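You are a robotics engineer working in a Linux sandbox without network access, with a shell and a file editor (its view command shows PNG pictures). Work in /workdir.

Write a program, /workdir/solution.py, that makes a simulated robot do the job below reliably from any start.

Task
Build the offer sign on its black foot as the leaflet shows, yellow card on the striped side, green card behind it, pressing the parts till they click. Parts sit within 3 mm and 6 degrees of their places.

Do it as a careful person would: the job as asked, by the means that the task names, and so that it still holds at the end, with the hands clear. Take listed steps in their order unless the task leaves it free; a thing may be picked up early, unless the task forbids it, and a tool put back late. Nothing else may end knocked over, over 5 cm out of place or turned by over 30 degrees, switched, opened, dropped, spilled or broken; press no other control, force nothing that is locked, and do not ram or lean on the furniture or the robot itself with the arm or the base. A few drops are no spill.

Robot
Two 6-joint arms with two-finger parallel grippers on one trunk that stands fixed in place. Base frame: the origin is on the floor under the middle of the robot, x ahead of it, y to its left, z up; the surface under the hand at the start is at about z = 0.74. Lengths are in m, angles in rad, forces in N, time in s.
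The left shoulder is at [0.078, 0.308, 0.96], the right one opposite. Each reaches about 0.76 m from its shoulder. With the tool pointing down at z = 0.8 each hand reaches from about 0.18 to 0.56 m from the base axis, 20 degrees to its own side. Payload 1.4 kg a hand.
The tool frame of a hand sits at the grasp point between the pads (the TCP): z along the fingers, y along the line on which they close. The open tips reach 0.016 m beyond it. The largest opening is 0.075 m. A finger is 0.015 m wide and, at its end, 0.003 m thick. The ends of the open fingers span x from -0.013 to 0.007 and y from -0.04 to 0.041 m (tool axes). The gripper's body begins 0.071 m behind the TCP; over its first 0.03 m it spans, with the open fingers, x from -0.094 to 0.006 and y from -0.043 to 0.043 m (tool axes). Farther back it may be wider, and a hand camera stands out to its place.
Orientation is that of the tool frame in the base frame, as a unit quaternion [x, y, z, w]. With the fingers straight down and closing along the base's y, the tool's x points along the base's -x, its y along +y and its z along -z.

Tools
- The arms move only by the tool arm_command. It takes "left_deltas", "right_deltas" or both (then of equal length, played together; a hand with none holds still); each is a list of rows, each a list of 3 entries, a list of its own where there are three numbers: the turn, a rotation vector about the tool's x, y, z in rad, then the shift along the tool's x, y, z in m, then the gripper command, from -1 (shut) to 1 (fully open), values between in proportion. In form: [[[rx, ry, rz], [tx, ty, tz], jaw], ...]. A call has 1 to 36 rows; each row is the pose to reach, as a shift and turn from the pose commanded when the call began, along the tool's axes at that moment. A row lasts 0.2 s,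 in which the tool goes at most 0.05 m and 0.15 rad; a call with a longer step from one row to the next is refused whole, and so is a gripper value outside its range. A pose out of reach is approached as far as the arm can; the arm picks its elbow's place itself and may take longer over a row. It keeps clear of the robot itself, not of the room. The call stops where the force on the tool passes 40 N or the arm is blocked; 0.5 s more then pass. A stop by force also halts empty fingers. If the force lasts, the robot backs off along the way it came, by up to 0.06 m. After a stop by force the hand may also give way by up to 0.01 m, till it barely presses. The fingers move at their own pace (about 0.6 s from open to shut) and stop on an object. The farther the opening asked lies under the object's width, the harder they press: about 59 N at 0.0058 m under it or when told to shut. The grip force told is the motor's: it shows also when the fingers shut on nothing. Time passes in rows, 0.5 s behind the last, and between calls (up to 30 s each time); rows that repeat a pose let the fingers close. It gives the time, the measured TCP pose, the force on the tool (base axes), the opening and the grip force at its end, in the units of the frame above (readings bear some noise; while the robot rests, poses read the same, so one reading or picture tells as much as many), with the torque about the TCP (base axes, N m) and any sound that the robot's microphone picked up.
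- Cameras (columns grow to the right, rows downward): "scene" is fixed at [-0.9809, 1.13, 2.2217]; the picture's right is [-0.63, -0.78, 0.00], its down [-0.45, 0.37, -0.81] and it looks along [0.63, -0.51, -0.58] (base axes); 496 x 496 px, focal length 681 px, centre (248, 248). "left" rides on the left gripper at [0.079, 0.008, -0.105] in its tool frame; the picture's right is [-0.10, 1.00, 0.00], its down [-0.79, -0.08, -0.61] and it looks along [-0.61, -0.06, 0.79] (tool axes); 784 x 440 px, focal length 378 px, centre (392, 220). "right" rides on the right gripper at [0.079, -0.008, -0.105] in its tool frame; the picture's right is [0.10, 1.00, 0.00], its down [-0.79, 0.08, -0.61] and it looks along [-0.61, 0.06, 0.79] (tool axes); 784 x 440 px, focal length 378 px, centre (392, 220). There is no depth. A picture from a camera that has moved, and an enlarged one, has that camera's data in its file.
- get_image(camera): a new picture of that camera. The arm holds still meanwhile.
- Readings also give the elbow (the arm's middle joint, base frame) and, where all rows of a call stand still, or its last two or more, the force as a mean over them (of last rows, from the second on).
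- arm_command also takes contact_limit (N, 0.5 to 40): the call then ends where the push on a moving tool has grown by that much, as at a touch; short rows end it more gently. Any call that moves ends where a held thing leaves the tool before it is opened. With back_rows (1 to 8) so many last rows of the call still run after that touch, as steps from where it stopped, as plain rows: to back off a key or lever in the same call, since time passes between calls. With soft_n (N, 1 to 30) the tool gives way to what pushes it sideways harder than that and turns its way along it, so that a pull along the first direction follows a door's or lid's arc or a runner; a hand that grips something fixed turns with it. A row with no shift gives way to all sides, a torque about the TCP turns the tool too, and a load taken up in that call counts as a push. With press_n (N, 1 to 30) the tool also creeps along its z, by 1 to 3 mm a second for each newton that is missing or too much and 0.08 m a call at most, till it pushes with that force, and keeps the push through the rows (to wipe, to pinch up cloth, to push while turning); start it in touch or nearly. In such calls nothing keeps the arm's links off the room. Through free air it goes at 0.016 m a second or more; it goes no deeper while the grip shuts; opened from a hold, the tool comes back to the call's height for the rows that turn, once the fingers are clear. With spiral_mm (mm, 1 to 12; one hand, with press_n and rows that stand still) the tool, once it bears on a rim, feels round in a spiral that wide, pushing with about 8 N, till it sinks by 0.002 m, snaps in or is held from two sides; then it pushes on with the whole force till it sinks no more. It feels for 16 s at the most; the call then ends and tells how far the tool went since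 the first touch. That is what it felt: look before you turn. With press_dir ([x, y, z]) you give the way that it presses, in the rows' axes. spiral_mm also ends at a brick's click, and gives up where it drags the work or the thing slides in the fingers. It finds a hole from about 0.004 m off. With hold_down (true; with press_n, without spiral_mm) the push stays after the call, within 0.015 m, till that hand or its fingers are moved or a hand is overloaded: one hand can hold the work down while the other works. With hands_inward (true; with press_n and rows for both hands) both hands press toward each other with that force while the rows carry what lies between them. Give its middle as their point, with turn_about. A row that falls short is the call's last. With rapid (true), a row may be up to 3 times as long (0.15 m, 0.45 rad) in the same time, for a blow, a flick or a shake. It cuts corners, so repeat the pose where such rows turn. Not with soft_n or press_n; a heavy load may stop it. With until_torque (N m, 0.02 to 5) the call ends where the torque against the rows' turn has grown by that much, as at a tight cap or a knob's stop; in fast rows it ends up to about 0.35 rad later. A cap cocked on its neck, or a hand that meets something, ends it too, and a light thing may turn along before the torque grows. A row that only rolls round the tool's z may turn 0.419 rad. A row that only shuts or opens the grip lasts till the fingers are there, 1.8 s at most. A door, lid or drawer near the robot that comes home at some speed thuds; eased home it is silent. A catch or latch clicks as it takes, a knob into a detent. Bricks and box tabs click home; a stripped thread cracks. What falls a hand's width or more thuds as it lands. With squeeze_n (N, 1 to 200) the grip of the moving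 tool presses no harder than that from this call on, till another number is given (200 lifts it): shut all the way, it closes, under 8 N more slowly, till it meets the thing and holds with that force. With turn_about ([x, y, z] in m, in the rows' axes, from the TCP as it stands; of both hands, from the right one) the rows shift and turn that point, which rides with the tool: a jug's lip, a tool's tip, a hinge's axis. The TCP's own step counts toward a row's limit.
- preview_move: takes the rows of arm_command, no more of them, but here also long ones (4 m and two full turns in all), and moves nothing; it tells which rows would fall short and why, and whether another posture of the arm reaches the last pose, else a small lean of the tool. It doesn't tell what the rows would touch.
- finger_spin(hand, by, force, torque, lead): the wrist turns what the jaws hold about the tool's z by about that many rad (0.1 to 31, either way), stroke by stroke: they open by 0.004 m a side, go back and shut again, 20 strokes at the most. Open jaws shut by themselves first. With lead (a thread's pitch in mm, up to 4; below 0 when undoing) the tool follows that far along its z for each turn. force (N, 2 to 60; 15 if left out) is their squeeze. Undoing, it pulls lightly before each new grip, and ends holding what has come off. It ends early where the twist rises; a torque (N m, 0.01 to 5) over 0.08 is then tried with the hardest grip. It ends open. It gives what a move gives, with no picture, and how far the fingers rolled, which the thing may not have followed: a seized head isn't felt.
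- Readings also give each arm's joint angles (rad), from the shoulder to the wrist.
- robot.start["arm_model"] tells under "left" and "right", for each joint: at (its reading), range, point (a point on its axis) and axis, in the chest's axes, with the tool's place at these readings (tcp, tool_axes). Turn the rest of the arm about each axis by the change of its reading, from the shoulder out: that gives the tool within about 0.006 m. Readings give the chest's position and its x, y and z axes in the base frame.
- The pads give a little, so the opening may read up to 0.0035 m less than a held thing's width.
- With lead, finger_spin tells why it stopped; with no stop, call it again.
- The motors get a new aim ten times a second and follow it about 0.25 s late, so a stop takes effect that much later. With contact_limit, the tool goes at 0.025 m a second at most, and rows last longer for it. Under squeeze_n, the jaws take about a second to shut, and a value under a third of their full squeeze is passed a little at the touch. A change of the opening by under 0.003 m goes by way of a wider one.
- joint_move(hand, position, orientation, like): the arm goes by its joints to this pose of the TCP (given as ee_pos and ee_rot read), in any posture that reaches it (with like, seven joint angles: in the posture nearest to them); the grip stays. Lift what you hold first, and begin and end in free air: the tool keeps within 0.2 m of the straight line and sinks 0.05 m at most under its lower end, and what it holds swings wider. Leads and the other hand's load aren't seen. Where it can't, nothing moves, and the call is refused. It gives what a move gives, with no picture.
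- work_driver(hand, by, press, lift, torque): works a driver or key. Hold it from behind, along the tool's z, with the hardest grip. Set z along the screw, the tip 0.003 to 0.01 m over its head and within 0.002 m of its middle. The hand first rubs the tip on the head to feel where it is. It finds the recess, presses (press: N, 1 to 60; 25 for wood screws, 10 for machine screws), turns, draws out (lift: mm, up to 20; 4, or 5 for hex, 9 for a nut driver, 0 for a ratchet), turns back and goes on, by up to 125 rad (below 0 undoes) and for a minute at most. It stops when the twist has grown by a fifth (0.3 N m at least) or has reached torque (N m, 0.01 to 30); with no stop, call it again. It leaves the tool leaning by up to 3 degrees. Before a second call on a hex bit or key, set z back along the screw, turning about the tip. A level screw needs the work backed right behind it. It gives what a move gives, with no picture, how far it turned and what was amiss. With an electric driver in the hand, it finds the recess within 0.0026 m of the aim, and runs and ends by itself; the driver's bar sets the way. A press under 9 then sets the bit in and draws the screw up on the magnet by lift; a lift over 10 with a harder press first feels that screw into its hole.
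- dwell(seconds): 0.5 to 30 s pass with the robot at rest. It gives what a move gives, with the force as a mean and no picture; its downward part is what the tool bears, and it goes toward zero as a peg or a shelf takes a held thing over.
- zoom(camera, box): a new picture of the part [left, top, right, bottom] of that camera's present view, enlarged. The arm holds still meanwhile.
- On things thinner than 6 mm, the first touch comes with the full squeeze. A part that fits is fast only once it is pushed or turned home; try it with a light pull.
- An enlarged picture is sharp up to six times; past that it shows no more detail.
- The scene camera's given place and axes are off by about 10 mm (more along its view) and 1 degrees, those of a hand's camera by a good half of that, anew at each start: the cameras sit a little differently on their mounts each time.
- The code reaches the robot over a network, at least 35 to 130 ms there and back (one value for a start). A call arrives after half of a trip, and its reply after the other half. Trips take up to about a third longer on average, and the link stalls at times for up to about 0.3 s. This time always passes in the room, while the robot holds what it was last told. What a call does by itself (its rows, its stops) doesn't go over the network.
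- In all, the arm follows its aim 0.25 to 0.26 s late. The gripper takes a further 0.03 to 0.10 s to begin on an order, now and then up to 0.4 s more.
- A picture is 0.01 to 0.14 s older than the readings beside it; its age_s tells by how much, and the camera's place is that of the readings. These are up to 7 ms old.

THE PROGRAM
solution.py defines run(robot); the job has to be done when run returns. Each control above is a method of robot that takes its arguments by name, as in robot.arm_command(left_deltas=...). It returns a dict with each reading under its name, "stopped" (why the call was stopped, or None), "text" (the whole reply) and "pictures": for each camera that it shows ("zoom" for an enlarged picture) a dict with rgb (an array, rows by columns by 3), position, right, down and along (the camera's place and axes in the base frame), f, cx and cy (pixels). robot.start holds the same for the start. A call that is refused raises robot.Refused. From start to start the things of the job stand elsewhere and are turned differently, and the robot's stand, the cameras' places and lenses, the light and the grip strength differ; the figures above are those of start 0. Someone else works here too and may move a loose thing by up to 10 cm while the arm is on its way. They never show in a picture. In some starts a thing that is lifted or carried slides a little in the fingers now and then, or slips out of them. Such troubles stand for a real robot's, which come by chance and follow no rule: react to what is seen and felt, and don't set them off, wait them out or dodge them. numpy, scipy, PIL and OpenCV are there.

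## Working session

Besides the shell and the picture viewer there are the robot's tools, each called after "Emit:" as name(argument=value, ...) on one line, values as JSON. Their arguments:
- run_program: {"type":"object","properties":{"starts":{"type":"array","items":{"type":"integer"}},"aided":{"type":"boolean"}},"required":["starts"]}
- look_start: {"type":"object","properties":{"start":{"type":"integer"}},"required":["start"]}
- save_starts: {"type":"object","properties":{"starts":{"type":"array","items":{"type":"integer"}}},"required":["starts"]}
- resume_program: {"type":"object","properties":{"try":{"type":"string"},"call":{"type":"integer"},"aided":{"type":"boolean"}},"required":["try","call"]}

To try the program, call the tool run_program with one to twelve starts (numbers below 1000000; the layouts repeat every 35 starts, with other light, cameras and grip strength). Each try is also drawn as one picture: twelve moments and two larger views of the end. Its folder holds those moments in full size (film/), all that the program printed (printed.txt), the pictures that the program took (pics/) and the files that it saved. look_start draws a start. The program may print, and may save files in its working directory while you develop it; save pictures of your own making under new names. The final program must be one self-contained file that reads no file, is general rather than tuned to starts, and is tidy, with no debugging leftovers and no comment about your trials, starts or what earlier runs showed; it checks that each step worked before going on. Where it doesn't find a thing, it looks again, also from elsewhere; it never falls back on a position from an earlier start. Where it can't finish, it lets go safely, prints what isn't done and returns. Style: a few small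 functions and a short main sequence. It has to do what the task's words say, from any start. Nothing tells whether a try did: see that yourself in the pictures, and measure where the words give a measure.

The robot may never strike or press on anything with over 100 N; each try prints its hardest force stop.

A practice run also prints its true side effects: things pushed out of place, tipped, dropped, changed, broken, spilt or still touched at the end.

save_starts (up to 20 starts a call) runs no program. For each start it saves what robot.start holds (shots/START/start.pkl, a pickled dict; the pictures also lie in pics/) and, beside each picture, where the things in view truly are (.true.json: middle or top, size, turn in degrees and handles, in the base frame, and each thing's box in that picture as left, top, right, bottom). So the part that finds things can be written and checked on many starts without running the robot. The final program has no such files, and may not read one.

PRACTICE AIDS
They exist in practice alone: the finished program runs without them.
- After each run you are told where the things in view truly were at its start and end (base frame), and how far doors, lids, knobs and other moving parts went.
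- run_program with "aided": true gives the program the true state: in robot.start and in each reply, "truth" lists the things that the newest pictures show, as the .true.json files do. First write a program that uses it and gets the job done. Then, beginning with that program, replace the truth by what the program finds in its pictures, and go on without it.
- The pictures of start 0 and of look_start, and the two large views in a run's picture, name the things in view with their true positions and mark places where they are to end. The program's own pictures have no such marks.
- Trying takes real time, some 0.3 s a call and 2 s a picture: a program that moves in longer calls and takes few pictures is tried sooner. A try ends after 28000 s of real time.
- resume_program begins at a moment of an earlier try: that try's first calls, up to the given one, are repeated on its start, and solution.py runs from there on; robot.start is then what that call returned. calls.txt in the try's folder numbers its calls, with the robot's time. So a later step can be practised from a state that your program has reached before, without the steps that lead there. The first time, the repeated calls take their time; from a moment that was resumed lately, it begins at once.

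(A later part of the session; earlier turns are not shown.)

```bash
cd /workdir && cat src/a_geom.py src/b_shape.py src/c_parts.py
```

```text
"""Builds the offer sign: stem, arrow, frame, green card, yellow card, top rail and star on the foot.

Every part has a small solid model whose edges are fitted to the hand cameras' pictures. One Kalman
filter holds the parts' poses and the arms' reading errors. One hand sets a part, the other watches.
"""
import copy
import itertools

import cv2
import numpy as np
from scipy.spatial.transform import Rotation

MM, DEG = 1e-3, np.pi / 180
TABLE = 0.74
SIDES = ('left', 'right')
OTHER = {'left': 'right', 'right': 'left'}
UP = np.array([0.0, 0.0, 1.0])


class Trouble(Exception):
    """A step did not work."""


# ---------------------------------------------------------------- poses

def norm(v):
    return np.linalg.norm(v, axis=-1)


def unit(v):
    return v / (norm(v)[..., None] + 1e-12)


def pose(shift=(0, 0, 0), turn=(0, 0, 0)):
    T = np.eye(4)
    T[:3, :3] = cv2.Rodrigues(np.array(turn, float))[0]
    T[:3, 3] = shift
    return T


def from_twist(x):
    return pose(x[:3], x[3:])


def to_twist(T):
    R = T[:3, :3]
    w = np.array([R[2, 1] - R[1, 2], R[0, 2] - R[2, 0], R[1, 0] - R[0, 1]]) / 2
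    sine, cosine = norm(w), (np.trace(R) - 1) / 2
    if cosine < -0.9:
        return np.r_[T[:3, 3], Rotation.from_matrix(R).as_rotvec()]
    return np.r_[T[:3, 3], w * (np.arctan2(sine, cosine) / sine if sine > 1e-9 else 1.0)]


def inv(T):
    out = np.eye(4)
    out[:3, :3] = T[:3, :3].T
    out[:3, 3] = -T[:3, :3].T @ T[:3, 3]
    return out


def adjoint(T):
    """Turns a small twist in the frame T into the same motion in the frame that T is given in."""
    (x, y, z), A = T[:3, 3], np.zeros((6, 6))
    A[:3, :3] = A[3:, 3:] = T[:3, :3]
    A[:3, 3:] = np.array([[0, -z, y], [z, 0, -x], [-y, x, 0]]) @ T[:3, :3]
    return A


def apply(T, points):
    return np.asarray(points) @ T[:3, :3].T + T[:3, 3]


def yawed(angle, shift=(0, 0, 0)):
    return pose(shift, (0, 0, angle))


def raised(T, height):
    return pose((0, 0, height)) @ T


def gap(A, B):
    """Distance and angle between two poses."""
    x = to_twist(inv(A) @ B)
    return norm(x[:3]), norm(x[3:])


def spread(*values):
    """Standard deviations of a twist, given in mm and degrees."""
    return np.array(values) * np.repeat([MM, DEG], 3)


# ---------------------------------------------------------------- arm kinematics

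SHOULDER = {'left': np.array([0.06, 0.3, 0.96]), 'right': np.array([0.06, -0.3, 0.96])}
SHOULDER_OUT, UPPER_ARM, WRIST_DROP = 0.02, 0.264, 0.074
FOREARM, FOREARM_SKEW = np.hypot(0.245, 0.06), np.arctan2(0.06, 0.245)
WRIST_TO_TCP = np.array([0.044, 0.0, 0.1663])
JOINT_LOW, JOINT_HIGH = np.array([-2.0, -1.3, 0.4, -1.535, -1.535, -2.059]), np.array([2.0, 2.0, 3.0, 1.535, 1.535, 2.059])
STIFFNESS = np.array([80.0, 80.0, 80.0, 10.0, 10.0, 10.0])
LINK_MASSES = ((1, (0, 0, 0.13), 1.3), (2, (0, 0, 0.125), 1.0), (2, (0, 0, 0.25), 0.45), (3, (0, 0, -0.07), 0.45), (5, (0, 0, -0.056), 0.8))
DOWN = pose(turn=(0, np.pi, 0))


def pointing(place, yaw, tilt):
    """A tool pose whose fingers lean forward from straight down."""
    return yawed(yaw, place) @ pose(turn=(0, -tilt, 0)) @ DOWN


def solve_arm(side, T):
    """The joint angles for one or many tool poses; out of reach, the elbow's lies beyond its limit."""
    x, y, z = np.moveaxis(T[..., :3, 3] - T[..., :3, :3] @ WRIST_TO_TCP - SHOULDER[side], -1, 0)
    swing, R = np.arctan2(y, x), np.moveaxis(T[..., :3, :3] * (-1, 1, -1), (-2, -1), (0, 1))
    out, across = np.cos(swing) * R[0] + np.sin(swing) * R[1], np.cos(swing) * R[1] - np.sin(swing) * R[0]
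    pitch, lean, roll = np.arctan2(out[2], R[2, 2]), -np.arcsin(np.clip(across[2], -1, 1)), np.arctan2(across[0], across[1])
    r, z = np.hypot(x, y) + WRIST_DROP * np.sin(pitch) - SHOULDER_OUT, z + WRIST_DROP * np.cos(pitch)
    a, b, d = UPPER_ARM, FOREARM, np.hypot(r, z)
    lift = np.arctan2(r, z) - np.arccos(np.clip((a * a + d * d - b * b) / (2 * a * d), -1, 1))
    bend = np.arccos(np.clip((d * d - a * a - b * b) / (2 * a * b), -1, 1)) + FOREARM_SKEW
    return np.stack([swing, lift, bend, pitch + np.pi - lift - bend, lean, roll], -1)


def room(q):
    """How far the joints are from their nearest limit."""
    return np.minimum(q - JOINT_LOW, JOINT_HIGH - q).min(-1)


def links(side, q):
    """The frames of the six links, each at its joint, and the tool's."""
    steps = (pose(SHOULDER[side], (0, 0, q[0])), pose((SHOULDER_OUT, 0, 0), (0, q[1], 0)),
             pose((0, 0, UPPER_ARM), (0, q[2] - FOREARM_SKEW, 0)), pose((0, 0, FOREARM), (0, q[3] + FOREARM_SKEW - np.pi, 0)),
             pose((0, 0, -WRIST_DROP), (q[4], 0, 0)), yawed(q[5]), DOWN @ pose(WRIST_TO_TCP))
    return np.array(list(itertools.accumulate(steps, np.matmul)))


def joint_twists(frames):
    """In columns, the motion that each joint gives, in the base frame."""
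    axes = frames[np.arange(6), :3, (2, 1, 1, 1, 0, 2)]
    return np.c_[np.cross(frames[:6, :3, 3], axes), axes].T


def joint_torques(frames, force, point):
    return np.r_[force, np.cross(point, force)] @ joint_twists(frames)


def gravity_torques(frames):
    moments = np.zeros((6, 6))
    for link, point, mass in LINK_MASSES:
        x, y, _ = apply(frames[link], point)
        moments[:, :link + 1] += 9.8 * mass * np.array([[0, 0, -1, -y, x, 0]]).T
    return (moments * joint_twists(frames)).sum(0)


# ---------------------------------------------------------------- solid models

def ring(z, half_x, half_y, x=0.0, y=0.0):
    return [(x - half_x, y - half_y, z), (x + half_x, y - half_y, z), (x + half_x, y + half_y, z), (x - half_x, y + half_y, z)]


def circle(z, radius, x=0.0, count=12):
    return [(x + radius * np.cos(a), radius * np.sin(a), z) for a in np.arange(count) * 2 * np.pi / count]


def block(z0, z1, *outline):
    return [ring(z0, *outline), ring(z1, *outline)]


def loop(points):
    return points + points[:1]


def plate(outline, half):
    """An upright flat piece with this (x, z) outline."""
    return [[(x, y, z) for x, z in outline] for y in (-half, half)]


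class Shape:
    """Convex solids, each a stack of rings in mm, with points along their edges and along flat marks.

    tint: the colours in which it outdoes its surroundings; bevels: each solid's edge radius;
    smooth: solids that show only their rims; inner: solids that are seen against the shape itself.
    """

    def __init__(self, solids, marks=(), tint=(0, 0, 0), bevels=(), smooth=(), inner=(), light=(0, 0, 1), step=0.5, trusted=None):
        solids = [np.array(s, float) * MM for s in solids]
        self.tint, self.light, self.step = np.array(tint, float), np.array(light, float), step * MM
        planes, edges = [], []
        for k, rings in enumerate(solids):
            faces, lines = self.faces_and_edges(rings)
            planes.append(faces)
            edges += [line + (bevels[k] * MM if k < len(bevels) else 0.0, k in smooth, k in inner, False) for line in lines]
        for mark in marks:
            mark = np.array(mark, float) * MM
            normal = unit(np.cross(mark[1] - mark[0], mark[2] - mark[1]) * 1e6)
            edges += [(a, b, normal, normal, 0.0, False, False, True) for a, b in zip(mark, mark[1:])]
        self.planes = np.vstack(planes)
        self.starts = np.cumsum([0] + [len(p) for p in planes[:-1]])
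        self.corners = np.vstack([s.reshape(-1, 3) for s in solids])
        self.centre = (self.corners.min(0) + self.corners.max(0)) / 2
        self.radius = norm(self.corners - self.centre).max()
        self.sample(edges, trusted)

    @staticmethod
    def faces_and_edges(rings):
        middle, count = rings.mean((0, 1)), rings.shape[1]

        def face(corners):
            centre = corners.mean(0)
            normal = unit(np.cross(corners - centre, np.roll(corners, -1, 0) - centre).sum(0) * 1e6)
            normal = normal * np.sign(normal @ (centre - middle))
            return np.r_[normal, normal @ centre]
        walls = [[face(np.array([a[i - 1], a[i], b[i], b[i - 1]])) for i in range(count)] for a, b in zip(rings, rings[1:])]
        layers = [[face(rings[0])] * count] + walls + [[face(rings[-1])] * count]
        lines = [(r[i - 1], r[i], layers[k][i][:3], layers[k + 1][i][:3]) for k, r in enumerate(rings) for i in range(count)]
        lines += [(rings[k, i - 1], rings[k + 1, i - 1], wall[i - 1][:3], wall[i][:3]) for k, wall in enumerate(walls) for i in range(count)]
        box = np.c_[np.r_[np.eye(3), -np.eye(3)], np.r_[rings.max((0, 1)), -rings.min((0, 1))]]
        return np.unique(np.vstack([layers[0][0], layers[-1][0], *sum(walls, []), box]).round(8) + 0.0, axis=0), lines

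    def sample(self, edges, trusted):
        """Points along the edges that show, for fitting, and sparser dots along all of them, for clearance."""
        a, b, *traits = (np.array(column) for column in zip(*edges))
        counts = np.maximum(1, (norm(b - a) / self.step).astype(int))
        edge = np.repeat(np.arange(len(edges)), counts)
        points = a[edge] + (b - a)[edge] * np.concatenate([(np.arange(n) + 0.5) / n for n in counts])[:, None]
        along, n1, n2, bevel, smooth, inner, mark = (v[edge] for v in [unit(b - a)] + traits)
        keep = self.distance(points) > -0.05 * MM
        for own, other in ((n1, n2), (n2, n1)):
            beyond = points + 0.4 * MM * unit(other - own * np.sum(own * other, 1, keepdims=True))
            keep &= mark | (self.distance(beyond - 0.1 * MM * own) >= 0) | (self.distance(beyond + 0.1 * MM * own) <= 0)
        self.dots = np.vstack([np.unique(self.corners, axis=0), points[keep & ~mark][::12]])
        if trusted:
            keep &= trusted(points / MM, along)
        self.points, self.along, self.n1, self.n2, self.bevel, self.smooth, self.inner, self.mark = (
            v[keep] for v in (points, along, n1, n2, bevel, smooth, inner, mark))

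    def distance(self, points):
        """About how far the points lie outside the shape."""
        outside = self.planes[:, :3] @ points.T - self.planes[:, 3:]
        return np.maximum.reduceat(outside, self.starts).min(0)

    def hides(self, points, eye, grow):
        """Whether the shape, grown by a margin, lies between each point and the eye."""
        near = points @ self.planes[:, :3].T - self.planes[:, 3] - grow
        far = self.planes[:, :3] @ eye - self.planes[:, 3] - grow
        with np.errstate(divide='ignore', invalid='ignore'):
            cross = near / (near - far)
        enter = np.where(near > 0, np.where(far > 0, 2.0, cross), 0.0)
        leave = np.where((near <= 0) & (far > 0), cross, 1.0)
        return (np.maximum.reduceat(enter, self.starts, axis=1) < np.minimum.reduceat(leave, self.starts, axis=1)).any(1)


def clearance(bodies, others, enough=0.03):
    """The least distance between two lists of placed shapes, as far as it is under enough."""
    centres = np.array([apply(T, shape.centre) for shape, T in bodies])
    radii = np.array([shape.radius for shape, _ in bodies])
    for other, place in others:
        back = inv(place)
        for k in np.flatnonzero(other.distance(apply(back, centres)) - radii < enough):
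            shape, T = bodies[k][0], back @ bodies[k][1]
            enough = min(enough, other.distance(apply(T, shape.dots)).min(), shape.distance(apply(inv(T), other.dots)).min())
    return enough


def hidden(points, eye, bodies, grow):
    """Whether one of the placed shapes lies between each point and the eye."""
    covered = np.zeros(len(points), bool)
    sight = points - eye
    for shape, T in bodies:
        centre = apply(T, shape.centre) - eye
        nearest = sight * np.clip(sight @ centre / np.sum(sight * sight, 1), 0, 1)[:, None]
        close = ~covered & (norm(nearest - centre) < shape.radius + 2 * grow)
        if close.any():
            back = inv(T)
            covered[close] = shape.hides(apply(back, points[close] - (2 * grow + 0.5 * MM) * unit(sight[close])), apply(back, eye), grow)
    return covered


# ---------------------------------------------------------------- the parts, the robot and the room

def frame_solids():
    solids = [block(0, 16.3, 11.8, 9.1), block(16.3, 23.8, 59.6, 9)]
    for s in (-1, 1):
        solids += [block(23.8, 98.3, 3.15, 9, s * 56.45), [circle(z, r, s * 56.3) for z, r in ((98.3, 2.3), (103, 2.3), (105.4, 1.5))]]
        solids += [[ring(z, 2.8, (9 - y) / 2, s * 50.5, k * (9 + y) / 2) for z, y in ((23.8, 5.4), (93.4, 5.4), (97.4, 7.8))] for k in (-1, 1)]
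        solids += [[ring(z, 2.8, y, s * 50.5) for z, y in ((23.8, 2.3), (93.4, 2.3), (97.4, 1.2))]]
    return solids


def star_solids():
    rim = [(r * np.sin(k * 15 * DEG), 36 + r * np.cos(k * 15 * DEG)) for k, r in enumerate([27, 21] * 12)]
    return [block(0, 13.5, 12, 8)] + [plate([(0, 36), rim[k - 1], rim[k], rim[k + 1]], 2) for k in range(0, 24, 2)]


def finger_solids(s, off=0.0):
    rings = ((16, 6.1, -3.7, 0.4, 3.1), (13, 6.2, -7.5, 0.1, 3.7), (-11.5, 6.5, -29.5, 1.1, 7.9), (-40, 6.9, -49.6, 1.7, 19.5),
             (-54, 7, -62, 1.7, 25), (-54.5, 7, -94, 1.7, 25), (-71, 7, -94, 1.7, 25))
    rings = [[(x, s * (off + y), z) for x, y in ((back, inner), (front, inner), (front, outer), (back, outer))] for z, front, back, inner, outer in rings]
    return list(zip(rings, rings[1:]))


CARD = Shape([block(0, 73, 52.2, 1)], [[(-s * 52.2, s, 52.4), (s * 52.2, s, 52.4), (s * 52.2, s, 51.8)] for s in (-1, 1)],
             tint=(0, 1, -1), bevels=[0.1], light=(1, 0, 1))
SHAPES = {
    'foot': Shape([block(0, 12, 60, 40), block(12, 34, 15, 15)], [loop(ring(34, 8.35, 8.35))[::-1], loop(ring(12.3, 40, 4, 0, -32.1))],
                  tint=(-1, -1, -1), bevels=[3, 0.4]),
    'stem': Shape([[ring(0, 7.6, 7.6), ring(2.4, 8, 8), ring(75, 8, 8)], [ring(75, 5.5, 5.5), ring(85.7, 5.5, 5.5), ring(88, 4.4, 4.4)]], bevels=[0.4] * 2),
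    'arrow': Shape([block(0, 22, 13, 13), plate([(13, 0), (45, 0), (65.8, 10.8), (65.8, 11.2), (45, 22), (13, 22)], 2)],
                   [loop(ring(22, 8.56, 8.56))[::-1]], tint=(1, -1, 0), bevels=[0.4] * 2),
    'frame': Shape(frame_solids(), tint=(-1, -1, -1), bevels=[0.4] * 2 + [0.5, 0, 0.3, 0.3, 0.3] * 2, smooth=(3, 8)),
    'green card': CARD,
    'yellow card': CARD,
    'rail': Shape([block(0, 11.5, 62.7, 9), [ring(11.5, 3.5, 3.5), ring(18, 3.5, 3.5), ring(20.3, 2.75, 2.75)]],
                  [loop(circle(11.5, 2.87, x))[::-1] for x in (-56.3, 56.3)], tint=(0, 0, 1), bevels=[0.3] * 2, inner=[1]),
    'star': Shape(star_solids(), tint=(1, 0, -1), bevels=[0.4] + [0.2] * 12),
    'block': Shape([block(0, 23.5, 65.2, 80.2)], bevels=[0.3]),
    'fingers': Shape(finger_solids(-1, 37.5) + finger_solids(1, 37.5), tint=(-1, -1, -1), smooth=range(12),
                     trusted=lambda points, along: (points[:, 2] > -36) & ((abs(along[:, 2]) > 0.2) | (points[:, 2] > 15.5))),
}
FINGERS = {s: Shape(finger_solids(s)) for s in (-1, 1)}
PALM = Shape([block(-108, -59, 51, 45, -44), block(-200, -108, 30, 30, -44)], step=1)
CAMERA = Shape([block(-140, -99, 21, 25, 93), block(-129, -115, 45, 14, 30)], step=1)
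LINKS = {2: Shape([block(-30, 285, 45, 42, -15)], step=2), 3: Shape([block(-50, 35, 36, 36), block(-104, -28, 34, 31, 59)], step=1.5)}
TRUNK = Shape([block(792, 858, 164, 450), block(858, 1500, 45, 45, -35)] + [block(858, 1000, 52, 52, 60, y) for y in (-300, 300)], step=4)
TABLE_TOP = Shape([block(640, 740, 800, 1200, 600)], step=200)
LEAFLET = Shape([[ring(740, 100, 600, 100), ring(1010, 100, 600, 180)]], step=200)


class Part:
    """How a part is held and where it goes; lengths in mm, in the part's own frame.

    grips: (grasp point, closing axis, width, cost); mate, seat: the part that takes it, and where;
    turns: its symmetry; entry: how far over the seat it begins to fit tightly; clear: how far over it it is free;
    span: how far from its middle it fits; short: how far over the seat it is let go.
    """

    def __init__(self, grips, mate=None, seat=(0, 0, 0), turns=1, entry=0, clear=0, span=8, short=0, snaps=True):
        self.mate, self.seat, self.snaps = mate, pose(np.array(seat) * MM), snaps
        self.turns = np.array([yawed(k * 2 * np.pi / turns) for k in range(turns)])
        self.entry, self.clear, self.span, self.short = entry * MM, max(entry, clear) * MM, span * MM, short * MM
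        grips = [(pointing(np.array(point) * MM, (flip + 90 * (axis == 'x')) * DEG, tilt * DEG), width * MM, cost)
                 for point, axis, width, cost in grips for flip in (0, 180) for tilt in range(-30, 76, 5)]
        self.grips, self.widths, self.costs = (np.array(column) for column in zip(*grips))


CARD_GRIPS = [((0, 0, 78), 'y', 2, 0), ((-20, 0, 78), 'y', 2, 1), ((20, 0, 78), 'y', 2, 1)]
PARTS = {
    'foot': Part([((0, 0, 32), axis, 30, 0) for axis in 'xy']),
    'stem': Part([((0, 0, 56), axis, 16, 0) for axis in 'xy'], 'foot', (0, 0, 16), turns=4, entry=18),
    'arrow': Part([((0, 0, 20), 'y', 26, 0), ((28, 0, 20), 'y', 4, 4)], 'stem', (0, 0, 18), entry=57, clear=70, snaps=False),
    'frame': Part([((x, 0, 29), 'y', 18, abs(x) / 8) for x in (-6, 0, 6)] + [((x, 0, 88), 'y', 18, 7) for x in (-54, 54)]
                  + [((x, 0, 80), 'x', 12, 6) for x in (-53.6, 53.6)], 'stem', (0, 0, 75), turns=2, entry=13, span=5.5),
    'green card': Part(CARD_GRIPS, 'frame', (0, 3.85, 23.8), turns=2, entry=74, clear=82, span=30, snaps=False),
    'yellow card': Part(CARD_GRIPS, 'frame', (0, -3.85, 23.8), turns=2, entry=74, clear=82, span=30, short=13, snaps=False),
    'rail': Part([((0, 0, 18.2), 'y', 18, 0)], 'frame', (0, 0, 98.3), turns=2, entry=7.2, span=40),
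    'star': Part([((0, 0, 38), 'y', 4, 0), ((0, 0, 40), 'x', 54, 6)], 'rail', (0, 0, 11.5), turns=2, entry=8.8, span=3.5),
}
STEPS = list(PARTS)[1:]
ON_BLOCK = {'green card': ((0, -0.0585, 0.006), spread(1, 0.7, 0.5, 2.5, 0.5, 1)), 'yellow card': ((0, -0.0135, 0.006), spread(1, 0.7, 0.5, 2.5, 0.5, 1)),
            'frame': ((0, 0.05, 0.0235), spread(0.7, 0.7, 0.5, 0.7, 0.7, 2))}
```

```bash
cd /workdir && cat src/d_see.py src/e_world.py
```

```text
# ---------------------------------------------------------------- edges in pictures

GAMMA = 1.9
FIT_FLOOR = spread(0.1, 0.1, 0.1, 0.12, 0.12, 0.12)


def camera_pose(data):
    T = pose(data['position'])
    T[:3, :3] = Rotation.from_matrix(np.array([data['right'], data['down'], data['along']]).T).as_matrix()
    return T


class Picture:
    def __init__(self, side, data):
        self.side, self.f, self.middle = side, data['f'], np.array([data['cx'], data['cy']]) - 0.5
        self.rgb = cv2.GaussianBlur(np.asarray(data['rgb'], np.float32) ** GAMMA, (0, 0), 0.9) ** (1 / GAMMA)
        self.size = np.array(self.rgb.shape[1::-1])
        self.grains = {}

    def pixels(self, points):
        return points[..., :2] / np.maximum(points[..., 2:], 1e-3) * self.f + self.middle

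    def rays(self, pixels):
        xy = (np.asarray(pixels, float) - self.middle) / self.f
        return np.concatenate([xy, np.ones(xy.shape[:-1] + (1,))], -1)

    def inside(self, pixels, border=0):
        return ((pixels > border) & (pixels < self.size - 1 - border)).all(-1)

    def colours(self, pixels):
        pixels = pixels.astype(np.float32)
        return cv2.remap(self.rgb, pixels[..., 0], pixels[..., 1], cv2.INTER_LINEAR, borderMode=cv2.BORDER_REPLICATE)

    def grain(self, shrink):
        """Per pixel of the shrunk picture, the doubled direction of its edge, as long as the edge is clear."""
        if shrink not in self.grains:
            small = cv2.resize(self.rgb, None, fx=1 / shrink, fy=1 / shrink, interpolation=cv2.INTER_AREA)
            dx, dy = (cv2.Sobel(small, -1, *d) / 4 / np.sqrt(small.mean(2, keepdims=True) + 15) for d in ((1, 0), (0, 1)))
            xx, yy, xy = (dx * dx).sum(2), (dy * dy).sum(2), (dx * dy).sum(2)
            self.grains[shrink] = cv2.GaussianBlur(np.dstack([xx - yy, 2 * xy]) / (xx + yy + 1.0)[..., None], (0, 0), 0.8)
        return self.grains[shrink]

    def shifts(self, pixels, normals, reach, shrink):
        """The shifts, up to reach, that lay these edge points best on the picture's edges, with their scores."""
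        grain, r = self.grain(shrink), int(np.ceil(reach / shrink))
        at = np.round((pixels + 0.5) / shrink - 0.5).astype(int).clip(0, np.array(grain.shape[1::-1]) - 1)
        low, high = at.min(0), at.max(0) + 1
        pattern = np.zeros((high[1] - low[1], high[0] - low[0], 2), np.float32)
        np.add.at(pattern, tuple((at - low).T[::-1]), np.c_[normals[:, 0] ** 2 - normals[:, 1] ** 2, 2 * normals.prod(1)] / len(at))
        field = np.pad(grain, ((r, r), (r, r), (0, 0)))[low[1]:high[1] + 2 * r, low[0]:high[0] + 2 * r]
        score = cv2.matchTemplate(np.ascontiguousarray(field), pattern, cv2.TM_CCORR)
        y, x = np.nonzero(score == cv2.dilate(score, np.ones((3, 3))))
        return [(np.array([x[k] - r, y[k] - r]) * float(shrink), score[y[k], x[k]]) for k in np.argsort(-score[y, x])[:4]]


class Outline:
    """The edge points of a shape that a picture should show. T and the things that may hide it are in the camera's frame."""

    def __init__(self, picture, shape, T, others, spacing=5.0):
        self.picture = picture
        eye, seen = inv(T)[:3, 3], apply(T, shape.points)
        sight = unit(eye - shape.points)
        face1, face2 = np.sum(shape.n1 * sight, 1), np.sum(shape.n2 * sight, 1)
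        rim, sharp = np.minimum(face1, face2) < 0, np.sum(shape.n1 * shape.n2, 1) < 0.8
        at = picture.pixels(seen)
        stride = norm(picture.pixels(apply(T, shape.points + shape.along * shape.step)) - at)
        keep = (np.maximum(face1, face2) > 0) & (rim | shape.mark | (sharp & ~shape.smooth)) & (seen[:, 2] > 0.03)
        k = np.flatnonzero(keep)[np.diff(np.cumsum(stride[keep]) // spacing, prepend=0) > 0]
        k = k[~shape.hides(shape.points[k] + 0.4 * MM * sight[k], eye, -0.02 * MM)]
        whole = len(k)
        k = k[picture.inside(at[k], 4)]
        for bodies, grow in others:
            k = k[~hidden(seen[k], np.zeros(3), bodies, grow)]
        self.count, self.share = len(k), len(k) / max(whole, 1)
        rim, mark, along, n1, n2, bevel = rim[k, None], shape.mark[k, None], shape.along[k], shape.n1[k], shape.n2[k], shape.bevel[k, None]
        corner = (n1 + n2) / (1.01 + np.sum(n1 * n2, 1, keepdims=True))
        lit = ((abs(n1) - abs(n2)) @ shape.light)[:, None]
        outward = np.where(rim, corner, np.where(mark, np.cross(along, n1), lit * (n2 - n1)))
        across = unit(np.cross(along, sight[k]))
        across *= np.where(np.sum(across * outward, 1, keepdims=True) < 0, -1, 1)
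        self.tint = np.where(rim, shape.tint * ~shape.inner[k, None], (mark | (abs(lit) > 0.5)) * np.ones(3))
        self.points = shape.points[k] + bevel * (np.where(rim, across, unit(corner)) - corner)
        self.pixels = picture.pixels(apply(T, self.points))
        square = unit(picture.pixels(apply(T, self.points + along * 0.1 * MM)) - self.pixels)[:, ::-1] * (1, -1)
        self.normals = square * np.sign(np.sum(square * (picture.pixels(apply(T, self.points + across * 0.1 * MM)) - self.pixels), 1))[:, None]
        scale = picture.f / seen[k, 2]
        self.blur = np.hypot(0.5, scale * (0.12 * MM + (bevel * np.where(rim, 0.15, 0.7))[:, 0]))
        self.worth = np.maximum(spacing, stride[k]) / scale / (12 * MM)

    def motion(self, T):
        """How the points move in the picture with a twist of the shape."""
        seen = apply(T, self.points)
        pull = np.concatenate([np.broadcast_to(np.eye(2), (len(seen), 2, 2)), -seen[:, :2, None] / seen[:, 2:, None]], 2)
        pull = pull * (self.picture.f / seen[:, 2:, None]) @ T[:3, :3]
        return np.concatenate([pull, np.cross(self.points[:, None], pull)], 2)

    def search(self, reach):
        """The strongest steps of colour across each point: where they lie and how clear they are."""
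        offsets = np.arange(-reach - 2, reach + 3)
        line = self.pixels[:, None] + self.normals[:, None] * offsets[:, None]
        sideways = (self.normals[:, ::-1] * (1, -1))[:, None]
        profile = sum(self.picture.colours(line + sideways * s) for s in (-2, 0, 2)) / 3
        linear = profile ** GAMMA
        slope = norm(linear[:, 2:] - linear[:, :-2])
        contrast = norm(profile[:, 2:] - profile[:, :-2]) / np.sqrt(profile[:, 1:-1].mean(2) + 15)
        tinted = np.einsum('nkc,nc->nk', np.log(profile + 10), self.tint)
        fitting = np.where(tinted[:, :-4] - tinted[:, 4:] < -0.01, 0.15, 1.0)
        low, mid, high = slope[:, :-2], slope[:, 1:-1], slope[:, 2:]
        peaks = contrast[:, 1:-1] * ((mid >= low) & (mid > high) & self.picture.inside(line[:, 2:-2], 1))
        best = np.argsort(-peaks * fitting, axis=1)[:, :5]
        low, mid, high, peaks, fitting = (np.take_along_axis(v, best, 1) for v in (low, mid, high, peaks, fitting))
        self.steps = offsets[2:-2][best] + np.clip(0.5 * (low - high) / np.minimum(low - 2 * mid + high, -1e-6), -0.5, 0.5)
        self.clear = fitting * peaks ** 2 / (peaks ** 2 + 0.7 ** 2) * (peaks > 0.25)
        self.clear *= np.minimum(1, 0.15 + peaks / ((peaks * fitting).max(1, keepdims=True) + 1e-6)) ** 0.5

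    def misfit(self, T, width):
        """For the shape at T: each point's miss in pixels, and how well an edge backs it."""
        miss = self.steps - np.sum((self.picture.pixels(apply(T, self.points)) - self.pixels) * self.normals, 1)[:, None]
        odds = self.clear * np.exp(-0.5 * miss ** 2 / (width ** 2 + self.blur ** 2)[:, None])
        total = odds.sum(1)
        return (odds * miss).sum(1) / (total + 1e-9), total / (total + 0.25)


class Fit:
    """A shape's pose in a picture, refined from a guess. expected and doubt are its pose and covariance beforehand."""

    def __init__(self, picture, shape, others, expected, doubt, guess, widths):
        self.T, prior = guess, np.linalg.inv(doubt)
        self.quality = self.score = self.share = self.surprise = 0.0
        for width in widths:
            outline = self.outline = Outline(picture, shape, self.T, others, 4.0 + width)
            if outline.count < 12:
                return
            outline.search(int(3 * width + 5))
            pull = np.einsum('nk,nkj->nj', outline.normals, outline.motion(self.T))
            for _ in range(4):
                miss, backing = outline.misfit(self.T, width)
                weight = backing * outline.worth / (outline.blur ** 2 + 0.25 * (width - widths[-1]) ** 2)
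                self.knowledge, off = pull.T @ (pull * weight[:, None]), to_twist(inv(expected) @ self.T)
                self.T = self.T @ from_twist(np.linalg.solve(self.knowledge + prior, pull.T @ (weight * miss) - prior @ off))
        self.quality, self.share, self.surprise = backing.mean(), outline.share, off @ prior @ off
        self.score = backing.sum() / (outline.count + 10) - 0.003 * self.surprise


def guesses(picture, outline, T, doubt, most=40):
    """Poses at which the outline lies well on the picture's edges, best first, with their scores and coarseness in pixels."""
    root = np.linalg.cholesky(doubt)
    motion = outline.motion(T) @ root
    slide = motion.mean(0)
    back = slide.T @ np.linalg.inv(slide @ slide.T + 0.25 * np.eye(2))
    free = np.eye(6) - back @ slide
    _, sizes, modes = np.linalg.svd(np.einsum('nk,nkj->nj', outline.normals, motion @ free) / np.sqrt(outline.count), full_matrices=False)
    for shrink in (2, 3, 4, 6, 8):
        counts = np.minimum(np.round(2.5 * sizes[:3] / (1.3 * shrink)), 6).astype(int)
        if np.prod(2 * counts + 1) <= most:
            break
    reach, found = min(3.5 * norm(slide).max() + 3, 220), []
    for steps in itertools.product(*[np.arange(-n, n + 1) * 2.5 / (n + 0.5) for n in counts]):
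        z = free @ (np.array(steps) @ modes[:3])
        pixels = picture.pixels(apply(T @ from_twist(root @ z), outline.points))
        for shift, score in picture.shifts(pixels, outline.normals, reach, shrink):
            found.append((score - 0.004 * np.sum((z + back @ shift) ** 2), root @ (z + back @ shift), pixels + shift))
    chosen = []
    for item in sorted(found, key=lambda item: -item[0]):
        if len(chosen) < 5 and all(np.mean(norm(item[2] - other[2])) > 2 * shrink for other in chosen):
            chosen.append(item)
    return [(score, T @ from_twist(twist), shrink) for score, twist, _ in chosen]


def locate(picture, shape, T, doubt, others):
    """The best fit of a shape that is expected at T, or None where the picture would not show it.

    What rival fits of nearly the same merit dispute is left in doubt.
    """
    outline = Outline(picture, shape, T, others)
    if outline.count < 20:
        return None
    starts = [(T, 2)] + [(guess, shrink) for _, guess, shrink in guesses(picture, outline, T, doubt)]
    fits = [Fit(picture, shape, others, T, doubt, guess, (1.5 * shrink, 0.6 * shrink + 0.6, 1.0)) for guess, shrink in starts]
    first = max(fits, key=lambda fit: fit.score)
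    best = Fit(picture, shape, others, T, doubt, first.T, (1.2, 0.8))
    if best.quality:
        rivals = [(np.exp((fit.score - first.score) / 0.02), to_twist(inv(first.T) @ fit.T)) for fit in fits if fit.score > first.score - 0.1]
        floor = np.diag(FIT_FLOOR ** 2) + sum(odds * np.outer(d, d) for odds, d in rivals) / sum(odds for odds, _ in rivals)
        prior, trust = np.linalg.inv(doubt), np.linalg.inv(np.eye(6) + best.knowledge @ floor)
        best.doubt = np.linalg.inv(prior + trust @ best.knowledge)
        best.T = T @ from_twist(best.doubt @ trust @ (prior + best.knowledge) @ to_twist(inv(T) @ best.T))
    return best


# ---------------------------------------------------------------- what is known

PLAY = np.array([0.06, 0.05, 0.06, 0.12, 0.15, 0.22]) * DEG
BACKLASH = 0.13 * DEG
SAG = np.array([0, 0.04, 0.07, 0.55, 0.45, 0]) * DEG
ARM_DOUBT = np.r_[np.array([0.8, 0.8, 0.9, 3, 2.5, 3]) * DEG, PLAY, np.array([0.01, 0.05, 0.15, 0.25, 0.3, 0.01]) * DEG, 0.009, 0.006, 0.003]


class World:
    """A Kalman filter over each arm's errors (joint offsets, play, sag, stand) and the poses of things.

    Each thing rests on a base: the table (None), a hand or another thing.
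    """

    def __init__(self):
        sizes = {side: len(ARM_DOUBT) for side in SIDES} | {name: 6 for name in [side + ' camera' for side in SIDES] + list(SHAPES)}
        self.slot = {name: slice(end - size, end) for (name, size), end in zip(sizes.items(), np.cumsum(list(sizes.values())))}
        self.cov = np.diag(np.r_[ARM_DOUBT, ARM_DOUBT, np.zeros(6 * len(sizes) - 12)] ** 2)
        self.error = {side: np.r_[np.zeros(12), SAG, np.zeros(3)] for side in SIDES}
        self.joints, self.swing, self.width, self.base, self.local = {}, {}, {}, {}, {}

    def read(self, side, q, width):
        self.joints[side], self.width[side] = q, width
        self.drag(side, q[0], BACKLASH)

    def drag(self, side, angle, slack):
        """The arm swings after its first motor only once the slack between them is used up."""
        self.swing[side] = np.clip(self.swing.get(side, angle), angle - slack, angle + slack)

    def stir(self, side, path):
        """A move along this path of joint angles shakes up the joints' play."""
        kept = 0.7 * np.exp(-abs(np.array(path) - self.joints[side]).max(0) / 0.03)
        play = np.arange(6) + 6 + self.slot[side].start
        self.cov[play] *= kept[:, None]
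        self.cov[:, play] *= kept
        self.cov[play, play] += (1 - kept ** 2) * PLAY ** 2
        self.error[side][6:12] *= kept
        for q in path:
            self.drag(side, q[0], BACKLASH + 0.5 * DEG)

    def true_links(self, side, q):
        offset, play, sag, stand = np.split(self.error[side], [6, 12, 18])
        lag = np.r_[self.swing[side] - self.joints[side][0], np.zeros(5)]
        return pose(stand) @ links(side, q + lag + offset + play + sag * gravity_torques(links(side, q)))

    def joints_for(self, side, T):
        """The joint readings at which the tool truly is at T; for many poses at once, only roughly."""
        offset, play, sag, stand = np.split(self.error[side], [6, 12, 18])
        q = solve_arm(side, pose(-stand) @ T) - offset - play
        q[..., 0] += np.clip(self.joints[side][0] - self.swing[side] + 2 * (q[..., 0] - self.swing[side]), -BACKLASH, BACKLASH)
        if q.ndim > 1:
            return q - sag * (0, 8, 5, 0.8, 0, 0)
        return q - sag * gravity_torques(links(side, q - sag * gravity_torques(links(side, q))))

    def where(self, name):
        if name in SIDES:
            return self.true_links(name, self.joints[name])[-1]
        return np.eye(4) if name is None else self.where(self.base[name]) @ self.local[name]

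    def slope(self, name):
        """How the thing moves, as a twist in the base frame, with each number of the state."""
        if name is None:
            return np.zeros((6, len(self.cov)))
        slope = self.slope(self.base.get(name))
        if name in SIDES:
            frames = self.true_links(name, self.joints[name])
            twists = joint_twists(frames)
            slope[:, self.slot[name]] = np.c_[twists, twists, twists * gravity_torques(frames), np.eye(6, 3)]
        else:
            slope[:, self.slot[name]] = adjoint(self.where(name))
        return slope

    def between(self, viewer, name):
        """The thing's pose in the viewer's frame, its covariance and its slope, both in the thing's own frame."""
        T = self.where(name)
        slope = adjoint(inv(T)) @ (self.slope(name) - self.slope(viewer))
        return inv(self.where(viewer)) @ T, slope @ self.cov @ slope.T + np.diag((0.3 * FIT_FLOOR) ** 2), slope

    def put(self, name, base, local, doubt):
        self.base[name], self.local[name] = base, local
        self.cov[self.slot[name]] = self.cov[:, self.slot[name]] = 0
        self.loosen(name, doubt)

    def loosen(self, name, doubt):
        """Adds doubt along the base's axes: about the grasp point in a hand, else about the thing's own origin."""
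        local = self.local[name]
        A = adjoint(inv(local) if self.base[name] in SIDES else inv(local) @ pose(local[:3, 3])) * doubt
        self.cov[self.slot[name], self.slot[name]] += A @ A.T

    def forget(self, name):
        self.base.pop(name, None)

    def learn(self, camera, name, fit):
        """Takes in a fit of the thing in that camera's picture."""
        _, doubt, slope = self.between(camera, name)
        gain = self.cov @ slope.T @ np.linalg.inv(doubt)
        for _ in range(3):
            step = gain @ to_twist(inv(self.where(name)) @ self.where(camera) @ fit.T)
            for side in SIDES:
                self.error[side] += step[self.slot[side]]
            for thing in self.base:
                self.local[thing] = self.local[thing] @ from_twist(step[self.slot[thing]])
        self.cov -= gain @ (doubt - fit.doubt) @ gain.T
        self.cov = (self.cov + self.cov.T) / 2

    def stack(self, name):
        """The thing and all that it rests on, the lowest first."""
        return self.stack(self.base.get(name)) + [name] if name in SHAPES else []

    def carrier(self, name):
        """The hand that holds the thing, or None."""
        return self.base.get(self.stack(name)[0]) if name in SHAPES else name

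    def scene(self, *without):
        return {name: self.where(name) for name in SHAPES if self.stack(name)[0] in self.base and name not in without}

    def arm(self, side, q=None, width=None, as_read=False):
        """The placed shapes of an arm, the two fingers and the palm first."""
        frames = (links if as_read else self.true_links)(side, self.joints[side] if q is None else q)
        T, width = frames[-1], self.width[side] if width is None else width
        return ([(FINGERS[s], T @ pose((0, s * width / 2, 0))) for s in FINGERS] + [(PALM, T), (CAMERA, T)]
                + [(shape, frames[k]) for k, shape in LINKS.items()])


def placed(scene):
    return [(SHAPES[name], T) for name, T in scene.items()]
```

```bash
cd /workdir && cat src/f_rig.py src/g_find.py
```

```text
# ---------------------------------------------------------------- arms and cameras

OPEN = 0.075
GOOD_FIT = 0.52
STRETCHED = 0.75
HOME = {side: solve_arm(side, pointing((0.28, s * 0.34, 1.01), -s * 30 * DEG, 15 * DEG)) for side, s in zip(SIDES, (1, -1))}


def tool_reading(reply, side):
    return pose(reply[side + '_ee_pos'], Rotation.from_quat(reply[side + '_ee_rot']).as_rotvec())


def merit(fits):
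    return np.average([fit.score for fit in fits], weights=[fit.share + 0.01 for fit in fits])


class Rig:
    """The robot's arms and hand cameras, and what they have found out."""

    def __init__(self, robot):
        self.robot, self.world, self.clicked = robot, World(), False
        self.room = [(TABLE_TOP, np.eye(4)), (TRUNK, np.eye(4))]
        self.note(robot.start)
        self.aim, self.jaw = dict(self.world.joints), dict.fromkeys(SIDES, OPEN)
        self.weight = dict.fromkeys(SIDES, 0.0)
        self.lens, self.mount, self.views, self.tried = {}, {}, [], []
        for side in SIDES:
            data = robot.start['pictures'][side]
            self.lens[side], self.mount[side] = Picture(side, data), inv(tool_reading(robot.start, side)) @ camera_pose(data)
            self.world.put(side + ' camera', side, self.mount[side], spread(4, 4, 7, 0.6, 0.6, 0.6))
            self.world.put('fingers', side, np.eye(4), spread(0.2, 0.2, 0.2, 0.1, 0.1, 0.1))
            self.measure([self.lens[side]], 'fingers')
        self.world.forget('fingers')

    def note(self, reply):
        for side in SIDES:
            self.world.read(side, solve_arm(side, tool_reading(reply, side)), reply[side + '_gripper_width'])
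        self.clicked |= any(sound in reply['text'] for sound in ('click', 'snap'))
        return reply

    def drive(self, side, path, pace=0.04, hold=0):
        """Plays a path of commanded joint angles, at most pace a row. A stretched arm gets more time to come to rest."""
        rows = []
        for a, b in zip([self.aim[side]] + path, path):
            poses = [links(side, q)[-1] for q in np.linspace(a, b, 9)]
            length, angle = 8 * np.max([gap(*pair) for pair in zip(poses, poses[1:])], 0)
            rows += list(np.linspace(a, b, int(1.05 * max(length / pace, angle / 0.13)) + 2)[1:])
        rows += rows[-1:] * (hold + 5 * (rows[-1][2] < STRETCHED))
        for k in range(0, len(rows), 36):
            back, jaw = inv(links(side, self.aim[side])[-1]), float(2 * self.jaw[side] / OPEN - 1)
            twists = [to_twist(back @ links(side, q)[-1]).tolist() for q in rows[k:k + 36]]
            self.world.stir(side, rows[k:k + 36])
            reply = self.note(self.robot.arm_command(**{side + '_deltas': [[x[3:], x[:3], jaw] for x in twists]}))
            self.aim[side] = rows[k:k + 36][-1]
            if reply['stopped'] or 'out of reach' in reply['text']:
                self.aim[side] = self.world.joints[side]
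                raise Trouble(f'the {side} arm was stopped: {reply["stopped"] or "out of reach"}')

    def pushing(self, side, q, force, point=None):
        """The command under which the soft arm stays at q while its tool pushes upward with this force."""
        frames = links(side, q)
        return q + joint_torques(frames, force * UP, frames[-1, :3, 3] if point is None else point) / STIFFNESS

    def joints_for(self, side, T):
        q = self.world.joints_for(side, T)
        if room(q) < -0.03:
            raise Trouble(f'the {side} arm cannot reach there')
        return self.pushing(side, q.clip(JOINT_LOW, JOINT_HIGH), self.weight[side])

    def glide(self, side, goal, pace=0.015):
        """Moves the tool along a straight line."""
        start = self.world.where(side)
        step = to_twist(inv(start) @ goal)
        shares = np.linspace(0, 1, int(norm(step[:3]) / 0.03) + 2)[1:]
        self.drive(side, [self.joints_for(side, start @ from_twist(step * s)) for s in shares], pace, hold=1)

    def settle(self, name, goal, within):
        """Corrects the command until the hand, or the part in it, is at the goal in spite of the joints' friction."""
        world, side = self.world, self.world.carrier(name)
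        for k in range(9):
            now = world.where(name)
            q = world.joints_for(side, goal @ inv(now) @ world.where(side))
            miss = now[:3, 3] - goal[:3, 3]
            log('    settle', (miss / MM).round(2), round(gap(now, goal)[1] / DEG, 2))  #D
            if max(norm(miss * (1, 1, 0.35)), 0.06 * gap(now, goal)[1]) < within * (1 + k / 8):
                break
            self.drive(side, [(self.aim[side] + 0.7 * (q - world.joints[side])).clip(JOINT_LOW, JOINT_HIGH)], 0.01)

    def grip(self, side, width):
        if width != self.jaw[side]:
            self.jaw[side] = width
            self.drive(side, [self.aim[side]], hold=3)

    def held(self, side):
        return next((name for name in PARTS if self.world.base.get(name) == side), None)

    def travel(self, side, goal, pace=0.04):
        """Goes to these joint angles along a path that keeps clear of all that is known."""
        if abs(goal - self.world.joints[side]).max() > 0.02:
            path = find_path(self.world, self.room, side, goal)
            self.drive(side, [self.pushing(side, q, self.weight[side]) for q in path], pace, hold=3)

    def shoot(self, side, points=None):
        """A picture from that hand, enlarged round these points if there are any."""
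        lens = self.lens[side]
        at = np.array([(0, 0), lens.size]) if points is None else lens.pixels(apply(inv(self.world.where(side + ' camera')), points)).clip(0, lens.size)
        half = lens.size / 2 * np.clip(((np.ptp(at, axis=0) + 14) / lens.size).max(), 1 / 6, 1)
        middle = ((at.min(0) + at.max(0)) / 2).clip(half, lens.size - half)
        if half[0] < 0.42 * lens.size[0]:
            data = self.robot.zoom(camera=side, box=[round(v) for v in np.r_[middle - half, middle + half]])['pictures']['zoom']
        else:
            data = self.robot.get_image(camera=side)['pictures'][side]
        self.world.read(side, solve_arm(side, camera_pose(data) @ inv(self.mount[side])), self.world.width[side])
        return Picture(side, data)

    def screens(self, side, name):
        """What may hide the thing from that hand's camera, in the camera's frame and with a margin."""
        if name == 'fingers':
            return []
        world = self.world
        groups = ((placed(world.scene(name)), 0.0), (world.arm(side)[:3] + world.arm(OTHER[side]) + self.room[1:2], 1.2 * MM))
        back = inv(world.where(side + ' camera'))
        return [([(shape, back @ T) for shape, T in bodies], grow) for bodies, grow in groups]

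    def fit(self, picture, name):
        T, doubt, _ = self.world.between(picture.side + ' camera', name)
        return locate(picture, SHAPES[name], T, doubt, self.screens(picture.side, name))

    def absorb(self, pictures, name):
        """Fits a thing to each picture in turn and learns from the fits that are good."""
        fits = []
        for picture in pictures:
            if fit := self.fit(picture, name):
                show(self, picture, name, fit)  #D
                fit.good = fit.quality > GOOD_FIT and fit.surprise < 35
                fits.append(fit)
                if fit.good:
                    self.world.learn(picture.side + ' camera', name, fit)
        return fits

    def measure(self, pictures, name, slack=None):
        """True if the pictures show the thing, False if they do not, None if it would be out of their view.

        With slack it may have shifted by about that much.
        """
        state, before = vars(self.world), copy.deepcopy(vars(self.world))
        fits = self.absorb(pictures, name)
        if slack is not None and any(fit.share > 0.3 and (fit.quality < GOOD_FIT + 0.08 or fit.surprise > 16) for fit in fits):
            unshifted = dict(state)
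            state.update(before)
            self.world.loosen(name, slack)
            wide = self.absorb([fit.outline.picture for fit in sorted(fits, key=lambda fit: -fit.share)], name)
            if any(fit.share > 0.3 and fit.quality > GOOD_FIT + 0.08 for fit in wide) and merit(wide) > merit(fits) + 0.06:
                log('  shifted', name)  #D
                fits = wide
            else:
                state.update(unshifted)
        return any(fit.good for fit in fits) if fits else None


# ---------------------------------------------------------------- finding things

# Bounds on log(red/green), log(green/blue) and log(green), all against the table's.
COLOURS = {'yellow': ((-0.3, 0.5, -0.4), (0.08, 9, 9)), 'white': ((-0.33, -0.4, 0.03), (-0.1, -0.13, 9)), 'red': ((0.5, -0.5, -9), (9, 0.2, 9)),
           'orange': ((0.22, 0.3, -9), (9, 9, 9)), 'green': ((-9, 0.15, -0.8), (-0.35, 9, 9)), 'table': ((-0.12, -0.15, -0.8), (0.12, 0.2, 0.35))}
# By which patch a thing is spotted: its colour, its middle (mm) and its usual area as seen (square mm).
BEACONS = {'foot': ('yellow', (0, -32, 12), 450), 'arrow': ('red', (18, 0, 12), 1000), 'star': ('orange', (0, 0, 30), 1100),
           'block': ('green', (0, -58, 42), 1500), 'rail': ('white', (0, 0, 10), 2000), 'stem': ('white', (0, 0, 83), 200)}
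# Where the hands look from: x, y to the hand's own side, z, yaw inward and tilt.
LOOKOUTS = ((0.27, 0.14, 1.04, 10, 12), (0.23, 0.15, 1.0, 12, -3), (0.31, 0.14, 1.09, 8, 24), (0.3, 0.33, 1.05, 30, 15),
            (0.38, 0.13, 1.03, -5, 15), (0.3, 0.3, 1.03, -10, 8), (0.42, 0.28, 1.03, 50, 15), (0.25, 0.3, 1.0, 30, -3))
ON_TABLE = spread(1, 1, 0.3, 0.1, 0.1, 1)


def colour_masks(picture):
    level = np.log(picture.rgb + 4)
    hue = np.dstack([level[..., 0] - level[..., 1], level[..., 1] - level[..., 2], level[..., 1]])
    brown = hue[((hue[..., :2] > (0.06, 0.1)) & (hue[..., :2] < (0.45, 0.6))).all(2) & (hue[..., 2] > 3.5)]
    if len(brown) > 500:
        hue -= np.median(brown[brown[:, 2] > np.percentile(brown[:, 2], 75) - 0.35], 0)
    return {name: ((hue > low) & (hue < high)).all(2) for name, (low, high) in COLOURS.items()}


def patches(rig, picture, masks, name):
    """Where patches of the thing's colour and size lie, likeliest first."""
    colour, middle, usual = BEACONS[name]
    camera, known = rig.world.where(picture.side + ' camera'), placed(rig.world.scene(name))
    mask = cv2.morphologyEx(masks[colour].astype(np.uint8), cv2.MORPH_CLOSE, np.ones((3, 3)))
    _, _, stats, centres = cv2.connectedComponentsWithStats(mask)
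    found = []
    for count, ray in zip(stats[1:, 4], picture.rays(centres[1:]) @ camera[:3, :3].T):
        depth = (TABLE + middle[2] * MM - camera[2, 3]) / min(ray[2], -0.01)
        place, odd = camera[:3, 3] + depth * ray, abs(np.log(count * (depth / picture.f / MM) ** 2 / usual))
        if odd < 1.7 and 0.14 < place[0] < 0.8 and abs(place[1]) < 0.5 and not hidden(place[None], camera[:3, 3], known, 1 * MM)[0]:
            found.append((odd, place))
    return [place for _, place in sorted(found, key=lambda item: item[0])[:8]]


def recognise(rig, picture, name, starts, slack):
    """The best fit of the thing near any of these poses, and the pose that it began from."""
    world, camera, ranked, fits = rig.world, picture.side + ' camera', [], []
    screens = rig.screens(picture.side, name)
    for T in starts:
        world.put(name, None, T, slack)
        seen, doubt, _ = world.between(camera, name)
        outline = Outline(picture, SHAPES[name], seen, screens)
        if outline.count > 20 and outline.share > 0.5:
            ranked.append((guesses(picture, outline, seen, doubt, most=3)[0][0], T))
    for _, T in sorted(ranked, key=lambda item: -item[0])[:5]:
        world.put(name, None, T, slack)
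        fits.append((rig.fit(picture, name), T))
    world.forget(name)
    return max([(fit, T) for fit, T in fits if fit and fit.share > 0.6], key=lambda item: item[0].score, default=(None, None))


def spot(rig, picture, masks, name, last):
    """Tries the patches of the thing's colour, and round its last pose; the best are checked in enlarged pictures."""
    world, side, middle = rig.world, picture.side, np.array(BEACONS[name][1]) * MM
    slack, tried = spread(12, 12, 0.3, 0.1, 0.1, 10), []
    yaws = np.arange(0, 360 / (len(PARTS[name].turns) if name in PARTS else 1), 15) * DEG
    groups = [[yawed(yaw, place) @ pose(-middle) for yaw in yaws] for place in patches(rig, picture, masks, name)]
    if last is not None:
        steps = np.arange(-2, 3)
        groups.append([pose((0.045 * x, 0.045 * y, 0)) @ last @ yawed(15 * DEG * turn) for x, y, turn in itertools.product(steps, steps, steps)])
    for starts in groups:
        fit, T = recognise(rig, picture, name, starts, slack)
        log('  patch', name, starts[0][:3, 3].round(3), fit and (round(fit.quality, 2), round(fit.share, 2)))  #D
        if fit and fit.quality > GOOD_FIT - 0.05:
            tried.append((fit.score, [start for start in starts if gap(start, T)[0] < 0.08], world.where(side + ' camera') @ fit.T))
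    for _, starts, T in sorted(tried, key=lambda item: -item[0])[:3]:
        close = rig.shoot(side, apply(T, (SHAPES[name].corners - SHAPES[name].centre) * 1.3 + SHAPES[name].centre))
        fit, T = recognise(rig, close, name, starts, slack)
        log('  close', name, fit and (round(fit.quality, 2), round(fit.share, 2)))  #D
        if fit and fit.quality > GOOD_FIT + 0.06:
            found = world.where(side + ' camera') @ fit.T
            world.put(name, None, yawed(np.arctan2(found[1, 0], found[0, 0]), (*found[:2, 3], TABLE)), spread(30, 30, 0.3, 0.1, 0.1, 15))
            if rig.measure([close], name):
                return
            world.forget(name)


def find(rig, names, at_least=1):
    """Looks from one lookout after the other until these things are found on the table."""
    world = rig.world
    last = world.where('block') if 'block' in world.base else None
    for name in names:
        world.forget(name)
    for k, (x, y, z, yaw, tilt) in enumerate(LOOKOUTS):
        for side, s in (('right', -1), ('left', 1)):
            if k >= at_least and all(name in world.base for name in names):
                return
            rig.travel(side, solve_arm(side, pointing((x, s * y, z), -s * yaw * DEG, tilt * DEG)))
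            picture = rig.shoot(side)
            masks = colour_masks(picture)
            rig.views.append((picture, masks['table'], world.joints[side]))
            for name in BEACONS:
                if name in world.scene() and (fit := rig.fit(picture, name)) and fit.share > 0.7:
                    rig.measure([picture], name)
            for name in names:
                if name not in world.base:
                    spot(rig, picture, masks, name, last if name == 'block' else None)
    missing = [name for name in names if name not in world.base]
    if missing:
        raise Trouble('could not find the ' + ' and the '.join(missing))


def open_table(rig, points):
    """Which of these points were seen to be bare table, or lie behind a known thing."""
    world, bare = rig.world, np.zeros(len(points), bool)
    for picture, mask, q in rig.views:
        camera = world.true_links(picture.side, q)[-1] @ world.local[picture.side + ' camera']
        at = picture.pixels(apply(inv(camera), points))
        x, y = np.round(at).astype(int).clip(0, picture.size - 1).T
        bare |= picture.inside(at) & (mask[y, x] | hidden(points, camera[:3, 3], placed(world.scene()), 4 * MM))
    return bare
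```

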